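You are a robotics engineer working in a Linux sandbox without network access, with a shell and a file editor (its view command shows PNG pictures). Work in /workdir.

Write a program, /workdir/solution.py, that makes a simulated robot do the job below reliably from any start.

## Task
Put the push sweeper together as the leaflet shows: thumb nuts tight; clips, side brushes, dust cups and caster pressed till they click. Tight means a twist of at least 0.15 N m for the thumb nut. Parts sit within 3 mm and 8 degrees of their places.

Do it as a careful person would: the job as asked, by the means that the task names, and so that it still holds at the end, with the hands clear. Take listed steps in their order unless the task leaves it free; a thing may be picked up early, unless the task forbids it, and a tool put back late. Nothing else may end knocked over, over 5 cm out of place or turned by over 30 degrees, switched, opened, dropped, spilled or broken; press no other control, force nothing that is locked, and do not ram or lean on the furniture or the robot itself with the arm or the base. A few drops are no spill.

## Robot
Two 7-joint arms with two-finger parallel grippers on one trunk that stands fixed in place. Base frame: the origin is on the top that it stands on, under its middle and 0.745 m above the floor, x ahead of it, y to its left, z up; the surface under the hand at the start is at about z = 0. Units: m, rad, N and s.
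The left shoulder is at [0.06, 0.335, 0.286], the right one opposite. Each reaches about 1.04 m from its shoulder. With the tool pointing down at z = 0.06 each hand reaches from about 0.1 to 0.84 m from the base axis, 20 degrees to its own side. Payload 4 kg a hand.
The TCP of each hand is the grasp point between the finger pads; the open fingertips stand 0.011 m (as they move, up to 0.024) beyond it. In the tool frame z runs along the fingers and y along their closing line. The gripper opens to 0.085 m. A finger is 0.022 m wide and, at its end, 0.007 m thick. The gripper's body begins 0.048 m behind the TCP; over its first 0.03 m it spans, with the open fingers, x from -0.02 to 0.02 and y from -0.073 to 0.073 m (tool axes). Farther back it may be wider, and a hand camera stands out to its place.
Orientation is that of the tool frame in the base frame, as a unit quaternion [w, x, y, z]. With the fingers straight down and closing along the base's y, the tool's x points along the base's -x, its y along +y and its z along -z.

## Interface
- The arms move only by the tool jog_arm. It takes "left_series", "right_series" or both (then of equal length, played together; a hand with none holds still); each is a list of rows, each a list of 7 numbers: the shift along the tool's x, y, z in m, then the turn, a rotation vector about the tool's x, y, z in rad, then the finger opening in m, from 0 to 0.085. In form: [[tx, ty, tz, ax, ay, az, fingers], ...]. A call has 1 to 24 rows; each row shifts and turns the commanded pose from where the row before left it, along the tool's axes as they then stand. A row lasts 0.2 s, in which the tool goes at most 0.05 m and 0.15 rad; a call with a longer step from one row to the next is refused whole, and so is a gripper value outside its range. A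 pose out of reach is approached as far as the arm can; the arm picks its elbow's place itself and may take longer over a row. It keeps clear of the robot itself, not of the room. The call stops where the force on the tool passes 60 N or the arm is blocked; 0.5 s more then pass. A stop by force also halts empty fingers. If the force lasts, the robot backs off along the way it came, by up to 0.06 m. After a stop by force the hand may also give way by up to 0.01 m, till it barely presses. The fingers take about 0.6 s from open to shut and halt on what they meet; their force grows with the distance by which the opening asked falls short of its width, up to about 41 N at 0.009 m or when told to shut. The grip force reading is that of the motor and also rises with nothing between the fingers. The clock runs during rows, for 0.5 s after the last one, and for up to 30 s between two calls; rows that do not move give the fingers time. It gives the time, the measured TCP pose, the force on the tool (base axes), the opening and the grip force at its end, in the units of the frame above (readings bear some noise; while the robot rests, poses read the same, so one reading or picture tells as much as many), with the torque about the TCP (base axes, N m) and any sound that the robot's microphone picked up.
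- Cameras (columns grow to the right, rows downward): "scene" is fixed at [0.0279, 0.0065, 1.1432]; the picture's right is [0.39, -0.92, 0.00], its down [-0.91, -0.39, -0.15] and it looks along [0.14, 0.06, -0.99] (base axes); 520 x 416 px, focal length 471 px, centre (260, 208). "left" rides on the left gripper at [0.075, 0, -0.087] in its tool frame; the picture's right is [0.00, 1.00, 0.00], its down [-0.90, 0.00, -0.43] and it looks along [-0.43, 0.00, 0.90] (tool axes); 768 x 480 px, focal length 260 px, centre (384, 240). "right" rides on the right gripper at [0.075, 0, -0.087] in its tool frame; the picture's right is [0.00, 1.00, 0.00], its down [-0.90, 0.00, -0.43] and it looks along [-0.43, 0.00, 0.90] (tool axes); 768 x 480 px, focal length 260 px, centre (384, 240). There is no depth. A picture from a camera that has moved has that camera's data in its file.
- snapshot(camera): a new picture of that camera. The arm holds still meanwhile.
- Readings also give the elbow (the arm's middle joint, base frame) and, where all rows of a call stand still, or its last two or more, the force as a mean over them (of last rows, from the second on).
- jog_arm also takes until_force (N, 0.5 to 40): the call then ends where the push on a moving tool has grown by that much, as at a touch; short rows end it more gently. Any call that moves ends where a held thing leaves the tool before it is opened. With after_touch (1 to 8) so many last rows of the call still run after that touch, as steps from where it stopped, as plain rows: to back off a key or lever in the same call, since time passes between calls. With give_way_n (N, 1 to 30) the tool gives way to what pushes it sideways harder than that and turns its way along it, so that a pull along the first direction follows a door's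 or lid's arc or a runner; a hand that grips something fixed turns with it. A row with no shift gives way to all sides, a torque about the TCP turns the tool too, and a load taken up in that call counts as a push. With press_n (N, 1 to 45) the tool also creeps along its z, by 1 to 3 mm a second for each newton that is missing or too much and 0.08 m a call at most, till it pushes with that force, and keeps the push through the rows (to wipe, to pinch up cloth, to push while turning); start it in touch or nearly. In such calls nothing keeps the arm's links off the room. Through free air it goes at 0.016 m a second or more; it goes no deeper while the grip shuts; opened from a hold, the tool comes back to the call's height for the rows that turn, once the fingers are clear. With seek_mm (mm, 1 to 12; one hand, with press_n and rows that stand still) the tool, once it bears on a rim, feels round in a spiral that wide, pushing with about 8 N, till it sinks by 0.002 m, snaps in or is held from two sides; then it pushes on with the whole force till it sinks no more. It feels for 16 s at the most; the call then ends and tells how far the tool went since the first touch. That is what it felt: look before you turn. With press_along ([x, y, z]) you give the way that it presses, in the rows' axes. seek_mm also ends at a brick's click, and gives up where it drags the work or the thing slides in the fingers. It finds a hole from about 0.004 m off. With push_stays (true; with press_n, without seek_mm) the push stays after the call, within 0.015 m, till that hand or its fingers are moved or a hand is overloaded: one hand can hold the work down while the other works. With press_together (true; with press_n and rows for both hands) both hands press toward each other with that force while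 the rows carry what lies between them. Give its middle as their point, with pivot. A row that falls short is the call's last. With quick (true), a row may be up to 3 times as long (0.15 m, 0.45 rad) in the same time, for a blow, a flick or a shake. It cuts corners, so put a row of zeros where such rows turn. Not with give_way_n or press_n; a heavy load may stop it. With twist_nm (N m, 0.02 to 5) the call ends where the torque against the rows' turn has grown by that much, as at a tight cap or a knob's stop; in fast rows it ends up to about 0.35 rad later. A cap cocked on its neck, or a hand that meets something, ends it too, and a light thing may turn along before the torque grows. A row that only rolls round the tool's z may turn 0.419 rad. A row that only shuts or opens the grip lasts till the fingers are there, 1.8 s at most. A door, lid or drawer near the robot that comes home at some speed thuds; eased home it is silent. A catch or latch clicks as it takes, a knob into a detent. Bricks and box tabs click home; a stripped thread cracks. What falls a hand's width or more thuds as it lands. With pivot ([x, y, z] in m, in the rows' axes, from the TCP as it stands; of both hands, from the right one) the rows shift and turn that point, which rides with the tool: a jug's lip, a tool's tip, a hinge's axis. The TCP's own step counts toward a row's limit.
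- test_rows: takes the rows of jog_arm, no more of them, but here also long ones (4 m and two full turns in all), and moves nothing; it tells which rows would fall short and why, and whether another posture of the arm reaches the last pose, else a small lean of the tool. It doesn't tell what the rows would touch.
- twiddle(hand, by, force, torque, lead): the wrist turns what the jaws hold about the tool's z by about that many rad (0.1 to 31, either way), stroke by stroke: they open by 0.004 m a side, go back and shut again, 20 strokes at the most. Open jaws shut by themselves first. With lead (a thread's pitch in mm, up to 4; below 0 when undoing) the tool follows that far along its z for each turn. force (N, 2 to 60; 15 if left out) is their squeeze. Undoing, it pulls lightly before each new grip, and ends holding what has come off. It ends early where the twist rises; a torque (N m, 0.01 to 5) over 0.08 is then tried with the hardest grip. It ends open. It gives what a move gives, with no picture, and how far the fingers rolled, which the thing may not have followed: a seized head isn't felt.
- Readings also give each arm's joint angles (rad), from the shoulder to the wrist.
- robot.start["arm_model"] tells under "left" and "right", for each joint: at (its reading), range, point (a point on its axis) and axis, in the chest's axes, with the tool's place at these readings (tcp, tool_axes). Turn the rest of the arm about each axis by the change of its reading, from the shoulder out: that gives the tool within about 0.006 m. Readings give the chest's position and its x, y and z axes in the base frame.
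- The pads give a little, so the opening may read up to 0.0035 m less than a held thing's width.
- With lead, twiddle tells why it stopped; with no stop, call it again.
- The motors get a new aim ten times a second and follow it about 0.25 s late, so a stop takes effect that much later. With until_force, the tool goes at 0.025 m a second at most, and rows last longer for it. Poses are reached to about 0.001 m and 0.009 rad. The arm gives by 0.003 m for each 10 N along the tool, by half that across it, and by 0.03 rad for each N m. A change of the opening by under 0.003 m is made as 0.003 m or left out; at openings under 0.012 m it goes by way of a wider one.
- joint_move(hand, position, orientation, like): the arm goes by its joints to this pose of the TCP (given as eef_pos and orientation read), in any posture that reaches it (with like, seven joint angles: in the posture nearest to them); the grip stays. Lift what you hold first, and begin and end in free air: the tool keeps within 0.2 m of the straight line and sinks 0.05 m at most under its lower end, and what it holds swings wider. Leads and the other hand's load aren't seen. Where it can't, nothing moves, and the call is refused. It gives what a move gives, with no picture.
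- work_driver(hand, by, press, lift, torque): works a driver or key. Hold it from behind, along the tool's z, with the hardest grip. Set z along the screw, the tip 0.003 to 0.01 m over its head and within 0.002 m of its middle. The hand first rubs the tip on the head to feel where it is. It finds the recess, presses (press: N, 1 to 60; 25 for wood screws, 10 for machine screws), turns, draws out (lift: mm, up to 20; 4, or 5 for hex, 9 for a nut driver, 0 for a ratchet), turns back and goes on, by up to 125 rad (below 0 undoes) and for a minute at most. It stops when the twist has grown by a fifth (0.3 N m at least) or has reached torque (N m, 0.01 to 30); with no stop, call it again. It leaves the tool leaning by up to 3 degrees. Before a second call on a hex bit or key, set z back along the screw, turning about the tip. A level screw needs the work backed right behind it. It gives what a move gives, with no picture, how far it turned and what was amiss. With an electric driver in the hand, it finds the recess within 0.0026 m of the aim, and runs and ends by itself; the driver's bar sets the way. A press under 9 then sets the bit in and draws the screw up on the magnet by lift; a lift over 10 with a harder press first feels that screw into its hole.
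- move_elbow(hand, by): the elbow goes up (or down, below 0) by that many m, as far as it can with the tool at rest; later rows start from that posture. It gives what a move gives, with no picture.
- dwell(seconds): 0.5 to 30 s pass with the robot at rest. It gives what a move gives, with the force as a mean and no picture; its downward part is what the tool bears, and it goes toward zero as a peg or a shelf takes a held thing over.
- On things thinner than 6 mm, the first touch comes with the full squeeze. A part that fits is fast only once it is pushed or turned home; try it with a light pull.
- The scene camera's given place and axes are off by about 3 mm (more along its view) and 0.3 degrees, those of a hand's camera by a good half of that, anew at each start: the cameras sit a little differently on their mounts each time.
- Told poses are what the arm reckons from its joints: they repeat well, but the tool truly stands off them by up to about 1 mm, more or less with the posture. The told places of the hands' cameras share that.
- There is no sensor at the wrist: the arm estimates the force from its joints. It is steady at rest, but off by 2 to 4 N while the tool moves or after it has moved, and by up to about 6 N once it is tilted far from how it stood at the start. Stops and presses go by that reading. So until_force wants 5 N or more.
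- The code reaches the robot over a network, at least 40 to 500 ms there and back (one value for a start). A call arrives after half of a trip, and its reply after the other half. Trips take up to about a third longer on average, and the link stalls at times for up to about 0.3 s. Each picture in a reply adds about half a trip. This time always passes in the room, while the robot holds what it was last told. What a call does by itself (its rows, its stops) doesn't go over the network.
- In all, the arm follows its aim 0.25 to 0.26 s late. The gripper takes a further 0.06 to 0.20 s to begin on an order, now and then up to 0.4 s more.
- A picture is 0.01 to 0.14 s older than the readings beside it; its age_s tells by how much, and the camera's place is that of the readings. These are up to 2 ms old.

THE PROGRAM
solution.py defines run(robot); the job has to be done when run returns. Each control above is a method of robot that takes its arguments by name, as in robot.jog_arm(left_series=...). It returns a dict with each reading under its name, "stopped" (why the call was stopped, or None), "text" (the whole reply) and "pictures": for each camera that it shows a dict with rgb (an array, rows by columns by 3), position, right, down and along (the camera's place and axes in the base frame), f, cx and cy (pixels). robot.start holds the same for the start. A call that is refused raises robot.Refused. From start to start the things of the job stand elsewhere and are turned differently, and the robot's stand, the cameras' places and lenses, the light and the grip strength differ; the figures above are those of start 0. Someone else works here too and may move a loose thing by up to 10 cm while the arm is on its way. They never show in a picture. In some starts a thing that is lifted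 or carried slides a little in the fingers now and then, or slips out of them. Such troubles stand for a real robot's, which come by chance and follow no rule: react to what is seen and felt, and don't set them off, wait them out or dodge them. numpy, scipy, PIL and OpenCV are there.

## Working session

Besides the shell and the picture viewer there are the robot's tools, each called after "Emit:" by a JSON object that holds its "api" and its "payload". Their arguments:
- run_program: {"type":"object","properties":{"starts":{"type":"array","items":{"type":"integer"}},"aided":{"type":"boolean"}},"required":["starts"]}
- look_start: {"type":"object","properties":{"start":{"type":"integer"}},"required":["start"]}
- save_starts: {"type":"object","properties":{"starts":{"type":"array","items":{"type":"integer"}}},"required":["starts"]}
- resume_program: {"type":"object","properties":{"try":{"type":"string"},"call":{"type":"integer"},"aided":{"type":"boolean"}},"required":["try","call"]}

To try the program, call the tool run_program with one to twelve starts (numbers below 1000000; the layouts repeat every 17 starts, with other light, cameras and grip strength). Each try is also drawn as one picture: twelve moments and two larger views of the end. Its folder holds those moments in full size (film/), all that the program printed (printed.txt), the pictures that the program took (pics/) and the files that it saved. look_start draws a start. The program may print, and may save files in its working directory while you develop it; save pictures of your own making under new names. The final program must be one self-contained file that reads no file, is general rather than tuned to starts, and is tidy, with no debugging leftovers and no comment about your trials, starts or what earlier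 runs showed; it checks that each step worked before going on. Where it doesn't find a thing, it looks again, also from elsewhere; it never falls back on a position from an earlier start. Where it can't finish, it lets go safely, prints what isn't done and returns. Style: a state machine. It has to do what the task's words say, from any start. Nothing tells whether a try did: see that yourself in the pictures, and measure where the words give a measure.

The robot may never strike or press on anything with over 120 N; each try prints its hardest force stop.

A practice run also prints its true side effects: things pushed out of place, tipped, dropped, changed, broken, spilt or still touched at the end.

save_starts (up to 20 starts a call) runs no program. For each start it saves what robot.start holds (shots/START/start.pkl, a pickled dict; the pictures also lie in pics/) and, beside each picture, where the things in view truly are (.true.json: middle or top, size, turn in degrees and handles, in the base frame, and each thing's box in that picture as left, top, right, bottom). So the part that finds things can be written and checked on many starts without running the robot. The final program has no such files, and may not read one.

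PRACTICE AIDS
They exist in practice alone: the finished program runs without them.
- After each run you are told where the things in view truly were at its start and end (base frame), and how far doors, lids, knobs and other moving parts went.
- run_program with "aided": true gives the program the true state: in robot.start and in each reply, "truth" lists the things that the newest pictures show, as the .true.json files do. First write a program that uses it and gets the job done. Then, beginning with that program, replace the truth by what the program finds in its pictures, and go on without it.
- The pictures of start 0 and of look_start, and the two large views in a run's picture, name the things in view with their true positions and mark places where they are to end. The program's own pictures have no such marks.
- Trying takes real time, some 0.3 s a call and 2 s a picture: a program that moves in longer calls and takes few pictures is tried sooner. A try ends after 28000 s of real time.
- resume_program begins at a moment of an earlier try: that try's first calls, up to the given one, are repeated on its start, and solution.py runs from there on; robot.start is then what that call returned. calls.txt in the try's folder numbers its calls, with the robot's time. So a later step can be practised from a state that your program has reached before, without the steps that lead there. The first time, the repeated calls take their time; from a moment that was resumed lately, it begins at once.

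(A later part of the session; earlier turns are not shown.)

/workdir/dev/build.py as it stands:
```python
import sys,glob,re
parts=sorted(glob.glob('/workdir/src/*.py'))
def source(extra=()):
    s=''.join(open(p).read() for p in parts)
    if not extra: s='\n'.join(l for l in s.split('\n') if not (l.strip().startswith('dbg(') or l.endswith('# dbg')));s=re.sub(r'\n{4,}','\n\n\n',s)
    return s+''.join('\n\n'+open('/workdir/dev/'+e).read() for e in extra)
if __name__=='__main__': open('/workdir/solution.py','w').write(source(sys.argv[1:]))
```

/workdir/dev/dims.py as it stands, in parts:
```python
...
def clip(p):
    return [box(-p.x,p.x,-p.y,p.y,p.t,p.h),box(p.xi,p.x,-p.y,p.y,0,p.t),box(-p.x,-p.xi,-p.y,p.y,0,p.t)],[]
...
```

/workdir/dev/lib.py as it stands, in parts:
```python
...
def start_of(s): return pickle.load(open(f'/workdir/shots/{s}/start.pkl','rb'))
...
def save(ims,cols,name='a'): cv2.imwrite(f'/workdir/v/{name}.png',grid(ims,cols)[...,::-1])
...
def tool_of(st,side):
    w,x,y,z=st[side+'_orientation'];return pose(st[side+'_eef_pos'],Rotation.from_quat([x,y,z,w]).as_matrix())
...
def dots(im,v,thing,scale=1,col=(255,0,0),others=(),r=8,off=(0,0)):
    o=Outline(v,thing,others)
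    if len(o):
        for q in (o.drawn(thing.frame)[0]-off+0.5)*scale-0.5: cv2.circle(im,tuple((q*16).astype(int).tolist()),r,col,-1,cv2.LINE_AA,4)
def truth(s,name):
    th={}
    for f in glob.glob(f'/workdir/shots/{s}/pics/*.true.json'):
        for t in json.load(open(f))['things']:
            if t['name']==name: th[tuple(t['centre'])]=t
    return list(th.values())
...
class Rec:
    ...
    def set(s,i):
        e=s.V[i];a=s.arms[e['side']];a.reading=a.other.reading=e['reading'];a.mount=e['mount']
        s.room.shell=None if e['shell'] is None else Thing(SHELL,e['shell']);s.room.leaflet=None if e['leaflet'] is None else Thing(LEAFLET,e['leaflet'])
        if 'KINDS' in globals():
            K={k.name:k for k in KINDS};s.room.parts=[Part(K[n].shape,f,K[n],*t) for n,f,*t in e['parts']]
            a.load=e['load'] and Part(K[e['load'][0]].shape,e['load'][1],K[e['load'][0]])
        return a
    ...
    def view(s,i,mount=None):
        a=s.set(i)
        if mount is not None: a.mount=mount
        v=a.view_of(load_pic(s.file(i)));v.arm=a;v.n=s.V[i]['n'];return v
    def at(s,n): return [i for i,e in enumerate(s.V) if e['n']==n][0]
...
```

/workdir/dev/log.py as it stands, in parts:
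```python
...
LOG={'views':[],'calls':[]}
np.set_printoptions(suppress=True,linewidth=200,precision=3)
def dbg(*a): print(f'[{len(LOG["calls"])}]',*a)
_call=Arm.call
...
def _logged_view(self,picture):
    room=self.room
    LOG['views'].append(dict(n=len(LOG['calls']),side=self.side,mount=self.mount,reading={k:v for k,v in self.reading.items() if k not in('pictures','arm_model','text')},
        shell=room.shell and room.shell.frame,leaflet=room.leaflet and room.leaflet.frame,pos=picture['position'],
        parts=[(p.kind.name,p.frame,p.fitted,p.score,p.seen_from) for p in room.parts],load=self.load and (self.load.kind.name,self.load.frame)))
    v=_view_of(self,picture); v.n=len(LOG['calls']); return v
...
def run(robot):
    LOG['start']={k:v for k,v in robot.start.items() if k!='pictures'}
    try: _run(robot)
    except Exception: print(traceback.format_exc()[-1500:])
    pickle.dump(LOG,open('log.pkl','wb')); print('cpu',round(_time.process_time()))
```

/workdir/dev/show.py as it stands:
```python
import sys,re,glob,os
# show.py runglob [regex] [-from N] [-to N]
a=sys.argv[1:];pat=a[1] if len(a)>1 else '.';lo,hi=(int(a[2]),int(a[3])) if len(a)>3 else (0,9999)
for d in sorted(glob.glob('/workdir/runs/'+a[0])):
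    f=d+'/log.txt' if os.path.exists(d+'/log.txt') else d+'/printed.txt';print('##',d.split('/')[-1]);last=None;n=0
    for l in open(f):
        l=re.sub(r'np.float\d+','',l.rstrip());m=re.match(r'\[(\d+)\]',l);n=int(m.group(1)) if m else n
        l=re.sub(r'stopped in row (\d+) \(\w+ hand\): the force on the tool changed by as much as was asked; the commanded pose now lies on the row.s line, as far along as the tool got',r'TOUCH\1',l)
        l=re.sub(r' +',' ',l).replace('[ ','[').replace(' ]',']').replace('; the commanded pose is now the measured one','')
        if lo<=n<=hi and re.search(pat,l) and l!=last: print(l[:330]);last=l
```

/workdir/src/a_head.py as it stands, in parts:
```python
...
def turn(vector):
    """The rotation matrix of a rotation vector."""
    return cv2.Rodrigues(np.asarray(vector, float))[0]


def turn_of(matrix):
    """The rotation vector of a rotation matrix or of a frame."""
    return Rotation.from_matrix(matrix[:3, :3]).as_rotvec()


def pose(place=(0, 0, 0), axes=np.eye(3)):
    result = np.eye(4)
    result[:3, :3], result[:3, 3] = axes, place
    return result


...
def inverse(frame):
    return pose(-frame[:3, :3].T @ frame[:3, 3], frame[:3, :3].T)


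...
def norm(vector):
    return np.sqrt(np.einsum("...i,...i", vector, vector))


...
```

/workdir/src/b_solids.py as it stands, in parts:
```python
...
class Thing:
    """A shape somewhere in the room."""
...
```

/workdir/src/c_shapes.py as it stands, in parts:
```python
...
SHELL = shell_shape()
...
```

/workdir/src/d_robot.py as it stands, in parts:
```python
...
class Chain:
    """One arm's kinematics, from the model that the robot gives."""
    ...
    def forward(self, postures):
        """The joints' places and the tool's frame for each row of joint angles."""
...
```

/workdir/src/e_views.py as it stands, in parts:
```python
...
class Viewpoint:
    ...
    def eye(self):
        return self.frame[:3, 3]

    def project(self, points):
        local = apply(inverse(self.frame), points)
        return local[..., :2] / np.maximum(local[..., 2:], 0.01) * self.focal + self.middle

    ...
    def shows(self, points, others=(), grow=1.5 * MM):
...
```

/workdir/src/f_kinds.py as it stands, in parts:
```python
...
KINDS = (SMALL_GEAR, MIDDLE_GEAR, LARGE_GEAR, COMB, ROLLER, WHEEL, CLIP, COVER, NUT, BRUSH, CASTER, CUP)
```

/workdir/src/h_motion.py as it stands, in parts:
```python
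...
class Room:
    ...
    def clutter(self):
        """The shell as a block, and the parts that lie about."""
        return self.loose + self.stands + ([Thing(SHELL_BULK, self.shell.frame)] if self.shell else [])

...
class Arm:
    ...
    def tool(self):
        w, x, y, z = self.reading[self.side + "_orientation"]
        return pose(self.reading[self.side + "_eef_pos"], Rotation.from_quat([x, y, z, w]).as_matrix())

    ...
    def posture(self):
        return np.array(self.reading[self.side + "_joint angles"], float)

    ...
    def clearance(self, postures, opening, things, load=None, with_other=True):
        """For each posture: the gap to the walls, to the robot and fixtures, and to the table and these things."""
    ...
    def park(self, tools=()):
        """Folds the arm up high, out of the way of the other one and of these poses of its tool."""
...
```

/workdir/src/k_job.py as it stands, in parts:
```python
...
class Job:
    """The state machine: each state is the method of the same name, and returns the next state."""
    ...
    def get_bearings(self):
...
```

```bash
cd /workdir && python dev/show.py '012_start[034]' 'setback|calibrated| at |placed' | grep -v "no free way\|side brush is not" | sed 's/the [a-z]* tool went since the first touch//; s/stopped in row 1 ([a-z]* hand): it sank and bears again, or is held from two sides/SANK/' ; python dev/show.py '012_start2' . 193 206
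```

```text
## 012_start0
[11] calibrated left 4 [-2.1 -0.88 -0.36] [1.4 0.4 1.3] 0.89
[28] calibrated right 4 [0.17 0.42 -1.64] [-1.4 1.8 0.7] 0.86
[53] down at [0.15 -0.22 16.28] F [0.1 -0.3 1.5] ["TOUCH7"]
[55] seek at [-3.35 0.17 -0.62] F [-1. 1.2 1.9] [': [-0.0036, 0.0006, -0.0166]', 'SANK']
[60] placed 0.84 [-0.01 -0.07 0.05] [-0.2 0.2 -3.7]
[78] down at [-0.82 -0.32 0.55] F [1.1 -1.6 -0.5] ["TOUCH22"]
[83] placed 0.81 [-0.07 0.05 1.33] [-0.3 -0. 0.2]
[100] down at [0.2 -0.41 0.46] F [-0.3 0.5 0.] ["TOUCH22"]
[105] placed 0.87 [0.23 -0.2 -0.17] [0.1 -0.2 1.7]
[122] down at [0.35 -0.38 0.09] F [0.8 -2.1 0.9] ["TOUCH22"]
[127] placed 0.87 [0.03 -0.13 0.43] [0.1 0.4 -0.1]
[143] down at [0.21 0.08 16.41] F [-0.6 0.9 0.2] ["TOUCH6"]
[145] seek at [1.42 -3.12 1.31] F [3. 2.8 3.4] [': [0.0008, -0.003, -0.0001]']
[150] placed 0.51 [0.6 0.12 1.46] [0.8 -0.7 -0.3]
[167] down at [0.39 0.12 18.6] F [1. -1.9 -1.] ["TOUCH6"]
[169] seek at [-0.14 -5.17 1.8] F [2.2 -3. 0.6] [': [-0.0008, -0.0055, -0.017]', 'SANK']
[174] placed 0.42 [-0.78 -0.64 -1.16] [-2.1 2.3 0.1]
[190] down at [0.43 0.28 15.66] F [2. -2.2 0.5] ["TOUCH6"]
[192] seek at [1.97 -2.39 14.86] F [1.5 -3.2 8.5] [': [0.0013, -0.003, -0.0004]']
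[197] placed 0.65 [-0.27 0.42 -0.18] [1.7 -1.2 -0.5]
setback: the right arm was stopped: stopped (right hand): the held thing left the tool
## 012_start3
[11] calibrated left 4 [1.8 -1.26 -0.88] [-1.8 -6.3 6.3] 0.79
[27] calibrated right 4 [-0.14 -1.66 -2.85] [2.5 6.9 -7.3] 0.67
[47] down at [0.46 -0.21 0.7] F [-1.1 0. 0.7] ["TOUCH22"]
[52] placed 0.78 [0.05 -0.12 0.75] [0.3 0.2 -0.7]
[68] down at [-0.12 -0.76 13.87] F [-1.4 -0.6 -1.] ["TOUCH11"]
[70] seek at [0.06 -3.55 -1.33] F [2. -0.5 5.5] [': [-0.0003, -0.0033, -0.0004]']
[75] placed 0.75 [0.08 -0.03 -0.34] [-0.4 -0.2 -6.4]
[90] down at [0.56 -0.49 0.42] F [0.4 0.9 0.] ["TOUCH22"]
[95] placed 0.85 [0.24 0.03 0.19] [0.2 0.2 -1.6]
[111] down at [0.74 0.38 0.21] F [-1.5 -1.4 0.1] []
[116] placed 0.85 [0.03 0.17 0.31] [0.1 1. 0.3]
[134] down at [0.27 0.56 18.98] F [-0.6 -0.1 1.2] ["TOUCH5"]
[136] seek at [3.01 -0.69 13.39] F [-0.2 1.7 7.4] [': [0.0022, -0.0015, -0.0057]']
[141] placed 0.22 [-0.2 -0.13 -2.24] [0.1 0.2 1.3]
[164] down at [-0.42 1.03 14.6] F [1.9 -0.7 0.5] ["TOUCH8"]
[166] seek at [-0.13 0.78 0.11] F [0.6 -0.4 0.9] [': [0.0002, 0.0002, -0.0146]', 'SANK']
[171] placed 0.78 [0.05 -0.26 1.] [-0.7 -0.8 0.6]
[186] down at [0.53 0.11 -0.31] F [0.4 -1.1 2.7] []
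[191] placed 0.86 [0.18 0.09 -0.32] [-0.2 -0.3 -0.4]
[209] down at [-0.28 0.04 7.84] F [-3. -0.8 0.5] ["TOUCH10"]
[211] seek at [-0.45 -3.45 2.32] F [-1.7 1.3 5.3] [': [-0.0004, -0.0033, -0.0048]']
[216] placed 0.67 [0.32 -0.15 1.61] [0. 0.2 0.4]
[234] down at [0.36 0.06 0.42] F [-0.4 -1.1 2.3] ["TOUCH24"]
[239] placed 0.66 [-0.12 -0.18 -0.19] [0.6 0. 1.2]
[254] down at [0.23 0.5 4.] F [-0.5 0. 1.9] ["TOUCH23"]
[259] placed 0.49 [0.06 0.02 -0.64] [0.2 -0. -0.7]
[274] down at [0.14 0.09 5.24] F [-0.8 0.4 0.9] ["TOUCH15"]
[275] press at [0.05 -0.11 3.84] F [-1.7 0.2 1.7] ['heard: snap', "TOUCH21"]
[280] placed 0.81 [0.05 -0.13 2.26] [0.3 0.4 0.1]
setback: no grasp on the clip can be reached
[296] down at [-0.23 1.12 17.11] F [-0.4 -0.8 2.] ["TOUCH10"]
[298] seek at [-0.79 -0.79 16.51] F [0.7 0.5 7.] [': [-0.0016, -0.0026, -0.0002]']
[303] placed 0.44 [0.83 -0.25 10.01] [-0. 0.7 -0.3]
[329] down at [0.35 -2.08 15.47] F [-1.1 -0.7 1.9] ["TOUCH4"]
[331] twiddle at [0.75 -2.17 13.87] F [0. -0.7 1.] ['fingers rolled: 1.92', 'strokes: 2', 'stopped: the grip shut on nothing']
[333] twiddle at [0.75 -2.17 13.87] F [-0.1 -0.7 1.] ['fingers rolled: 0.0', 'strokes: 0', 'stopped: the jaws are shut, and hold nothing']
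[338] placed 0.14 [-0.09 -0. -0.05] [0.1 0. 0.6]
setback: no grasp on the thumb nut can be reached
[358] down at [1.09 -0.01 6.64] F [-1.1 -0.7 2.6] ["TOUCH12"]
[359] press at [3.39 0.24 4.94] F [-0.7 -6.2 30.5] []
[364] placed 0.23 [-0.36 0.05 -1.72] [-0.5 -0.2 -1.3]
## 012_start4
[12] calibrated left 4 [-0.6 0.68 -1.67] [1.5 1.5 -1.2] 0.81
[29] calibrated right 4 [-1.51 -0.89 0.93] [2. 0.1 -3.2] 0.68
[50] down at [-0.27 -0.17 0.21] F [0. 0.3 2.] ["TOUCH22"]
[55] placed 0.72 [-0.07 -0.04 0.82] [-0.2 -0.4 2.6]
[72] down at [0.49 -0.55 14.68] F [-0.2 0.7 0.3] ["TOUCH9"]
[74] seek at [0.9 -0.68 -0.52] F [-0.3 0.7 -0.1] [': [0.0003, -0.0002, -0.0151]', 'SANK']
[79] placed 0.83 [0.21 0.02 0.8] [-0. -0.1 2.4]
[94] down at [0.55 -0.32 15.56] F [-0.6 -0.2 0.1] ["TOUCH8"]
[96] seek at [-1.66 -0.11 -0.14] F [-0.3 -1.6 8.1] [': [-0.0027, 0.0007, -0.0004]']
[101] placed 0.88 [0.17 0.03 0.91] [0.6 -0.1 4.3]
[117] down at [0.95 0.39 0.45] F [0.1 1.6 0.9] []
[122] placed 0.84 [-0.01 -0.22 0.15] [-0.1 0.4 -0.5]
## 012_start2
[193] notice ['thumb0.70']
[193] CHOOSE 497.4
setback: no grasp on the wheel can be reached
[193] RECOVER 497.4
[193] CHOOSE 497.4
[193] PLAN clip left 0.36 [-0.019 -0.086 0.026] [0.451 0.35 0.008] tilt 0
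[193] PICK 497.4
[197] notice ['clip0.87', 'small0.82', 'thumb0.79', 'thumb0.41']
[197] seen 0.87 [0.28 -0.61 -0.] [0. 0. 0.5]
[199] close 0.03 [-0.71 0.03 -0.01] [0. 0. 0.3]
[200] down None [0.03 -0.4 0.19] [-0. -0.2 -0.2] [-1.1 -2.2 3.1]
[201] width 0.0 25.7 [-1. -2.1 3.2]
setback: the clip is not in the fingers
[201] RECOVER 522.7
[205] notice ['small0.81', 'thumb0.78', 'clip0.85', 'caste0.45', 'caste0.36']
[205] CHOOSE 528.1
[205] PLAN clip left 0.35 [-0.019 -0.086 0.026] [0.417 0.4 0.008] tilt 0
[205] PICK 528.1
```

```bash
cd /workdir && cat > dev/ov.py <<'E'
from lib import *
# ov.py run scale crop(x0,y0,x1,y1) cols [-n] calls...   overlays what the program believed after that look
a=sys.argv[1:];raw='-n' in a;a=[x for x in a if x!='-n'];sc=float(a[1]);x0,y0,x1,y1=map(int,a[2].split(','));ims=[];recs={}
for tok in a[4:]:
    run,n=(tok.split(':') if ':' in tok else (a[0],tok));r=recs.setdefault(run,None) or Rec(run);recs[run]=r
    i=min(range(len(r.V)),key=lambda i:abs(r.V[i]['n']-int(n)));v=r.view(i)
    im=cv2.resize(np.clip(v.image[y0:y1,x0:x1]**0.8*140,0,255).astype(np.uint8),None,fx=sc,fy=sc,interpolation=cv2.INTER_CUBIC)
    if not raw:
        if i+1<len(r.V) and r.V[i+1]['shell'] is not None: r.room.shell=Thing(SHELL,r.V[i+1]['shell'])
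        arm=v.arm;L=[]
        if arm.load:
            nx=r.V[i+1]['load'] if i+1<len(r.V) else None
            L=[arm.load.at(arm.tool@(nx[1] if nx else arm.load.frame))];dots(im,v,L[0],sc,(255,0,0),r=10,off=(x0,y0))
        dots(im,v,r.room.shell,sc,(255,255,0),L+r.room.fitted,r=8,off=(x0,y0))
        for p in r.room.loose+r.room.fitted: dots(im,v,p,sc,(255,0,255),L,r=6,off=(x0,y0))
    cv2.putText(im,f'{run[-7:]} {v.n}',(3,12),0,0.45,(255,255,255),1);ims.append(im)
save(ims,int(a[3]))
E
python dev/show.py '012_start3' . 120 142;python dev/show.py '012_start0' . 197 215 | head -20; cd dev; python ov.py 012_start3 3 300,170,470,340 3 127 132 135 137 141 164
```

```text
## 012_start3
[122] notice ['thumb0.79', 'clip0.75', 'large0.71', 'dust 0.80', 'caste0.40']
[122] seen 0.71 [-0.79 -0.96 0.] [0. -0. 1.1]
[124] close 0.65 [-0.15 -0.26 0.17] [0. -0. 0.1]
[125] down None [0.19 0.22 -0.74] [0. 0.1 -0.1] [0.2 0.1 2.]
[126] width 10.0 30.0 [-0.1 0.2 2.1]
[127] load 0.73 [0.14 0.06 -0.27] [-0.2 -0.1 0.2] 10.0
[128] ALIGN 368.7
[130] load 0.67 [0.49 -0.15 -0.71] [0.2 -1.3 -0.1] 10.0
[130] shell 0.53 [-1.16 -1.28 -0.46] [0.1 0.2 0.2]
[132] load 0.59 [0.14 0.2 -0.26] [-0.2 0.1 0.1] 10.0
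[132] shell 0.53 [0.3 0.07 0.17] [-0.1 -0. -0.1]
[133] INSERT 383.4
[134] down at [0.27 0.56 18.98] F [-0.6 -0.1 1.2] ["TOUCH5"]
[136] seek at [3.01 -0.69 13.39] F [-0.2 1.7 7.4] ['the right tool went since the first touch: [0.0022, -0.0015, -0.0057]']
[137] CHECK 402.7
[141] shell 0.36 [3.4 -15.11 -0.] [-0.2 -0.1 0.4]
[141] placed 0.22 [-0.2 -0.13 -2.24] [0.1 0.2 1.3]
[141] CHOOSE 408.5
[141] PLAN large gear left 0.62 [0.061 0.087 0.011] [0.099 -0.14 0.019] tilt 10
[141] PICK 408.5
## 012_start0
[197] shell 0.65 [2.49 -7.96 -0.12] [-0.1 0. -1.1]
[197] placed 0.65 [-0.27 0.42 -0.18] [1.7 -1.2 -0.5]
[197] CHOOSE 540.0
[197] PLAN roller right 1.24 [-0.019 0. 0.031] [0.452 -0.172 0.033] tilt 0
[197] PICK 540.0
[200] notice ['thumb0.85', 'dust 0.86', 'wheel0.53']
[200] seen 0.71 [0. 0. 0.] [0. 0. 0.]
[202] close 0.34 [-0.99 0.62 0.51] [-0. 0. -1.]
[203] down None [-0.03 0.79 -0.21] [0.2 0. 0.] [1.3 -1.3 0.]
[204] width 42.4 40.5 [1.3 -1.5 -0.4]
[205] load 0.46 [-0.4 -0.05 -0.25] [0.1 0.5 0.] 42.4
[206] ALIGN 566.6
setback: the right arm was stopped: stopped (right hand): the held thing left the tool
[207] RECOVER 567.6
[211] notice ['dust 0.86', 'thumb0.82', 'rolle0.51', 'wheel0.61']
[211] CHOOSE 571.6
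[211] PLAN wheel left 1.91 [-0.019 0.112 0.031] [0.455 -0.329 0.033] tilt 30
[211] PICK 571.6
setback: the left arm finds no free way
```

View /workdir/v/a.png

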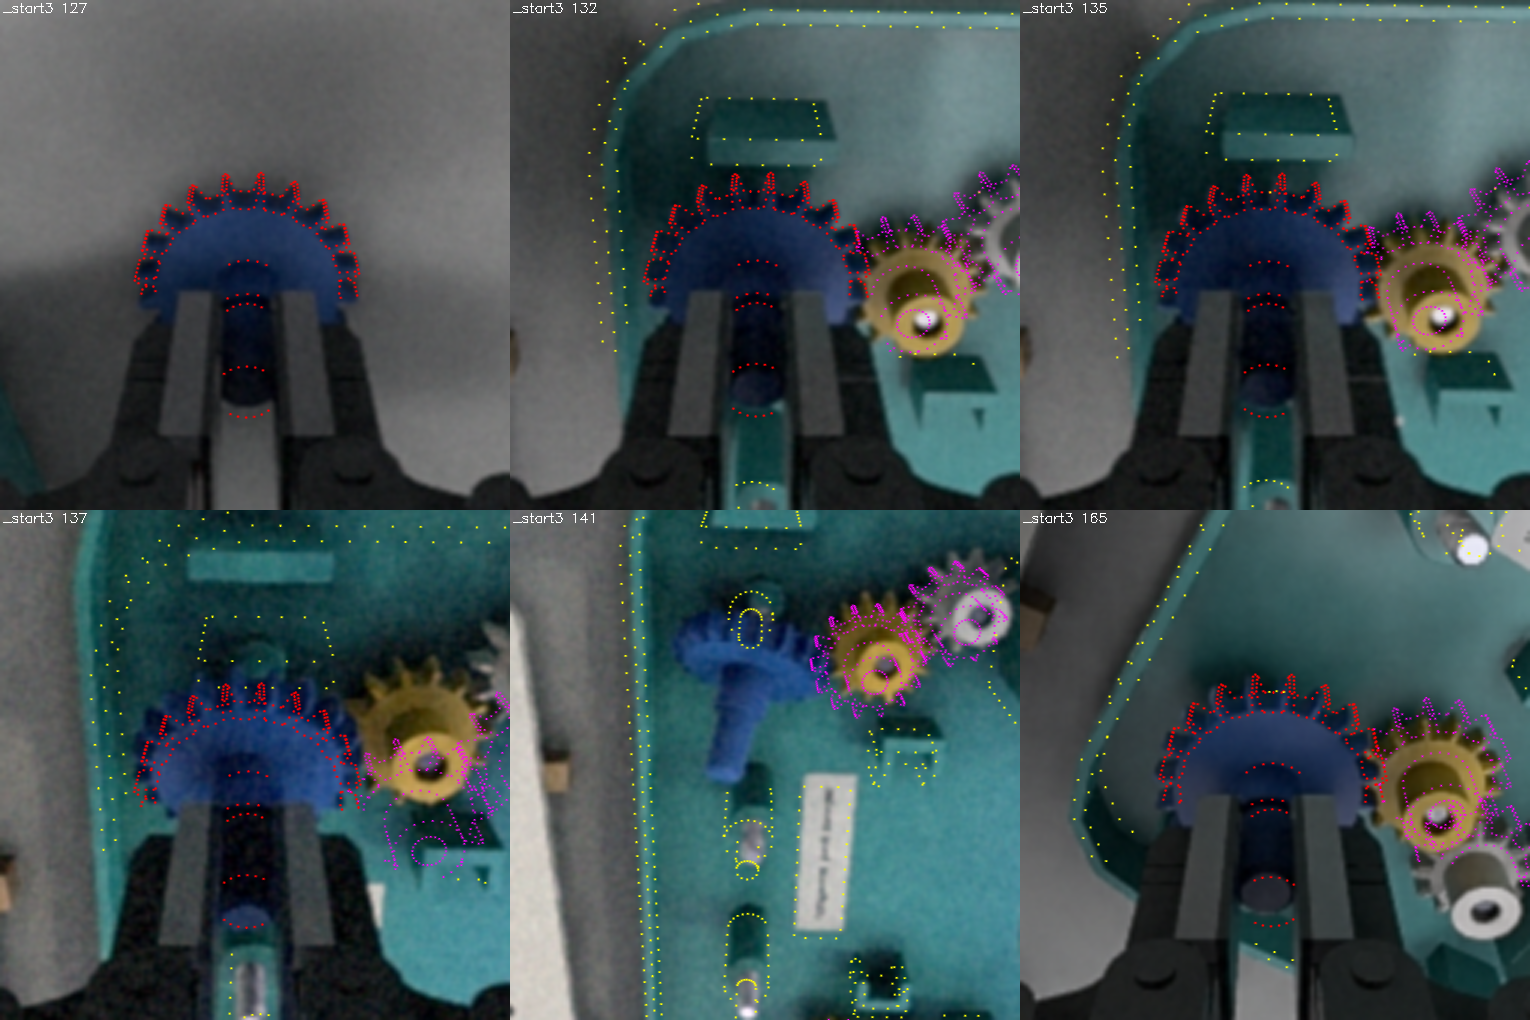

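```bash
cd /workdir && python - <<'E'
p='dev/log.py';s=open(p).read()
s=s.replace("def dbg(*a): print(f'[{len(LOG[\"calls\"])}]',*a)","""import builtins
_F=open('log.txt','w');_SHOWN=[]
def dbg(*a): builtins.print(f'[{len(LOG["calls"])}]',*a,file=_F,flush=True)
def print(*a): dbg('!!',*a);_SHOWN.append(' '.join(map(str,a))[:70])""")
s=s.replace("except Exception: print(traceback.format_exc()[-1500:])","except Exception: dbg(traceback.format_exc());builtins.print(traceback.format_exc()[-500:])")
s=s.replace("print('cpu',round(_time.process_time()))","builtins.print(len(_SHOWN),'msgs:',' | '.join(list(dict.fromkeys(_SHOWN))[-4:]),'cpu',round(_time.process_time()))")
s=s.replace("pos=picture['position'],","pos=picture['position'],bounds=room.bounds.copy(),on_table=room.on_table,stands=[(next(k.name for k in KINDS if k.stand is t.shape),t.frame) for t in room.stands],")
open(p,'w').write(s)
p='dev/lib.py';s=open(p).read()
s=s.replace("            a.load=e['load']","            if 'bounds' in e: s.room.bounds=e['bounds'];s.room.on_table=e['on_table'];s.room.stands=[Thing(K[n].stand,f) for n,f in e['stands']]\n            a.load=e['load']")
s+='''
class Sim:
    "kinematic stand-in: joint_move and jog only"
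    Refused=RuntimeError
    def __init__(s,start): s.start=start;s.ch={k:Chain(start,k) for k in('left','right')};s.st=dict(start);s.n=0
    def put(s,side,q):
        T=s.ch[side].forward(np.array(q)[None])[1][0];x,y,z,w=Rotation.from_matrix(T[:3,:3]).as_quat()
        s.st.update({side+'_joint angles':list(q),side+'_eef_pos':T[:3,3],side+'_orientation':[w,x,y,z],'stopped':None,'text':''});s.n+=1;return dict(s.st)
    def joint_move(s,hand,position,orientation,like): return s.put(hand,like)
    def jog_arm(s,**a):
        side='left' if 'left_series' in a else 'right';T=tool_of(s.st,side);q=np.array(s.st[side+'_joint angles'])
        for r in a[side+'_series']:
            T=T@pose(r[:3],turn(r[3:6]))
            for _ in range(5):
                F=s.ch[side].forward(np.vstack([q,q+np.eye(7)*1e-4]))[1];e=lambda A:np.r_[A[:3,3]-F[0,:3,3],turn_of(A@inverse(F[0]))]
                q=q+np.linalg.pinv(np.array([e(f) for f in F[1:]]).T/1e-4)@e(T)
        s.st[side+'_width']=r[6];return s.put(side,q)
'''
open(p,'w').write(s)
E
cd dev; cat > t8.py <<'E'
from lib import *
for s in map(int,sys.argv[1:]):
    j=Job(Sim(start_of(s)));j.get_bearings();L,R=j.arms
    for a in (R,L):
        try: a.park([a.other.tool]);print(s,a.side,'ok',j.robot.n,a.posture.round(1),end=' | ')
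        except Setback as e:
            print(s,e,a.posture,[x.round(3) for x in a.clearance(a.posture[None],.085,j.room.clutter())])
    print()
E
python t8.py 1 2 4
```

```text
1 the right arm finds no free way [ 1.809 -0.674  1.13   1.635  0.617  1.789  2.512] [array([0.003]), array([0.108]), array([0.311])]
1 left ok 3 [ 0.3 -0.2 -0.   1.4 -0.   1.9  0. ] | 
2 right ok 3 [ 0.3 -0.2  0.   1.4  0.   1.9  0. ] | 2 the left arm finds no free way [ 2.159 -0.554  1.249  1.619  0.527  1.697  2.253] [array([0.002]), array([0.117]), array([0.311])]

4 right ok 4 [-0.3 -0.2  0.   1.4  0.   1.9 -0. ] | 4 left ok 5 [-0.  -0.2 -0.   1.4  0.   1.9  0. ] | 
```

```bash
cd /workdir/dev; python ov.py 012_start1 3 290,150,480,320 3 -n 194 199 204 012_start2:172 012_start2:174 012_start2:189
```

```text
(no output)
```

View /workdir/v/a.png

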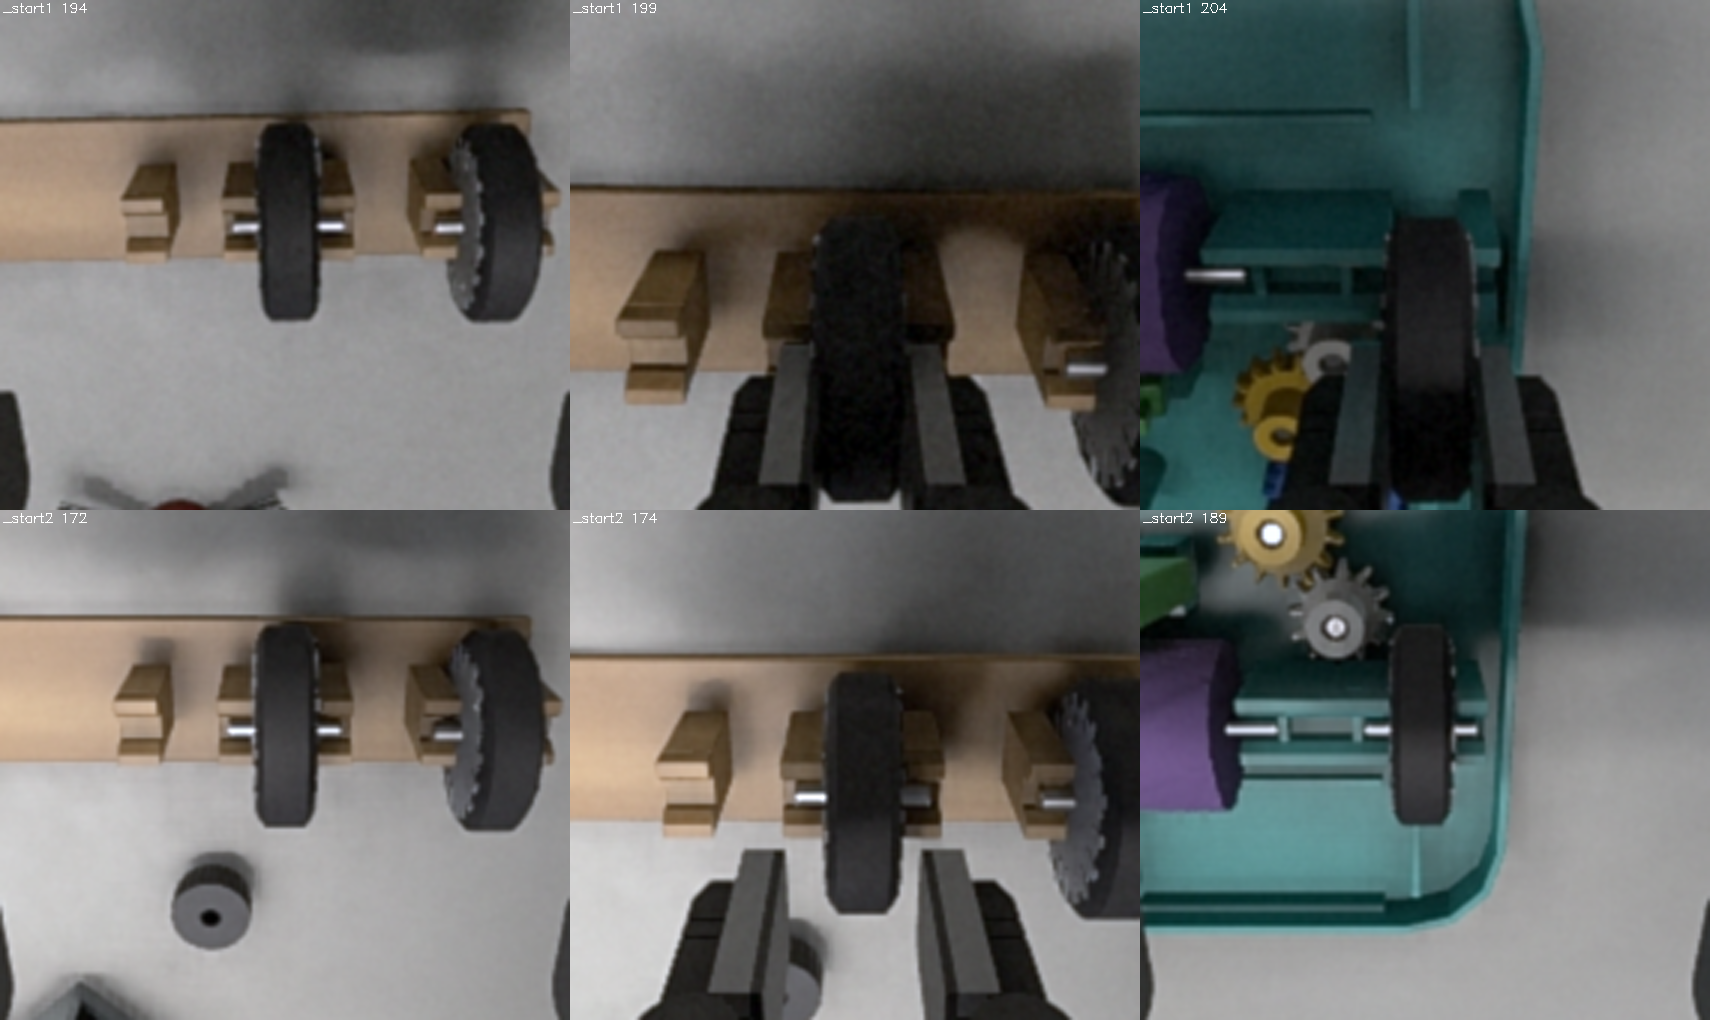

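```bash
cd /workdir/dev; cat > t9.py <<'E'
from lib import *
ims=[]
for run,ws in (('012_start0',[(0.454,-0.33,0.033)]),('012_start3',[(0.449,-0.448,0.033),(0.29,0.036,0.031)]),('012_start1',[(0.456,-0.529,0.033),(0.287,-0.056,0.031)]),('012_start2',[(0.449,-0.248,0.033)])):
  r=Rec(run)
  for w in ws:
    w=np.array(w);sg=-1 if w[2]>0.032 else 1
    c=[]
    for i,e in enumerate(r.V):
        d=np.array(e['pos'])-w
        if sg*d[1]>0.04 and norm(d)<0.3 and (sg<0 and e['n']<190 or sg>0 and e['n']>240): c.append((-(sg*d[1])/norm(d)**3,i))
    k=0
    for _,i in sorted(c)[:8]:
        v=r.view(i)
        if v.shows(w[None])[0] and k<2:
            x,y=v.project(w).astype(int);im=np.pad(np.clip(v.image**0.6*170,0,255).astype(np.uint8),((60,60),(60,60),(0,0)))[y:y+120,x:x+120];ims.append(cv2.resize(im,None,fx=3,fy=3,interpolation=cv2.INTER_CUBIC));k+=1
save(ims,4)
print(truth(0,'sweeper wheel'))
E
python t9.py
```

```text
[{'name': 'sweeper wheel', 'centre': [0.453, -0.277, 0.033], 'size': [0.029, 0.052, 0.052], 'yaw': -88.0, 'tilt': 15, 'foot_top_z': [0.001, 0.065], 'box': [50, 180, 95, 215]}, {'name': 'sweeper wheel', 'centre': [0.454, -0.33, 0.033], 'size': [0.029, 0.052, 0.052], 'yaw': -88.0, 'tilt': 15, 'foot_top_z': [0.001, 0.065], 'box': [13, 181, 60, 216]}]
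```

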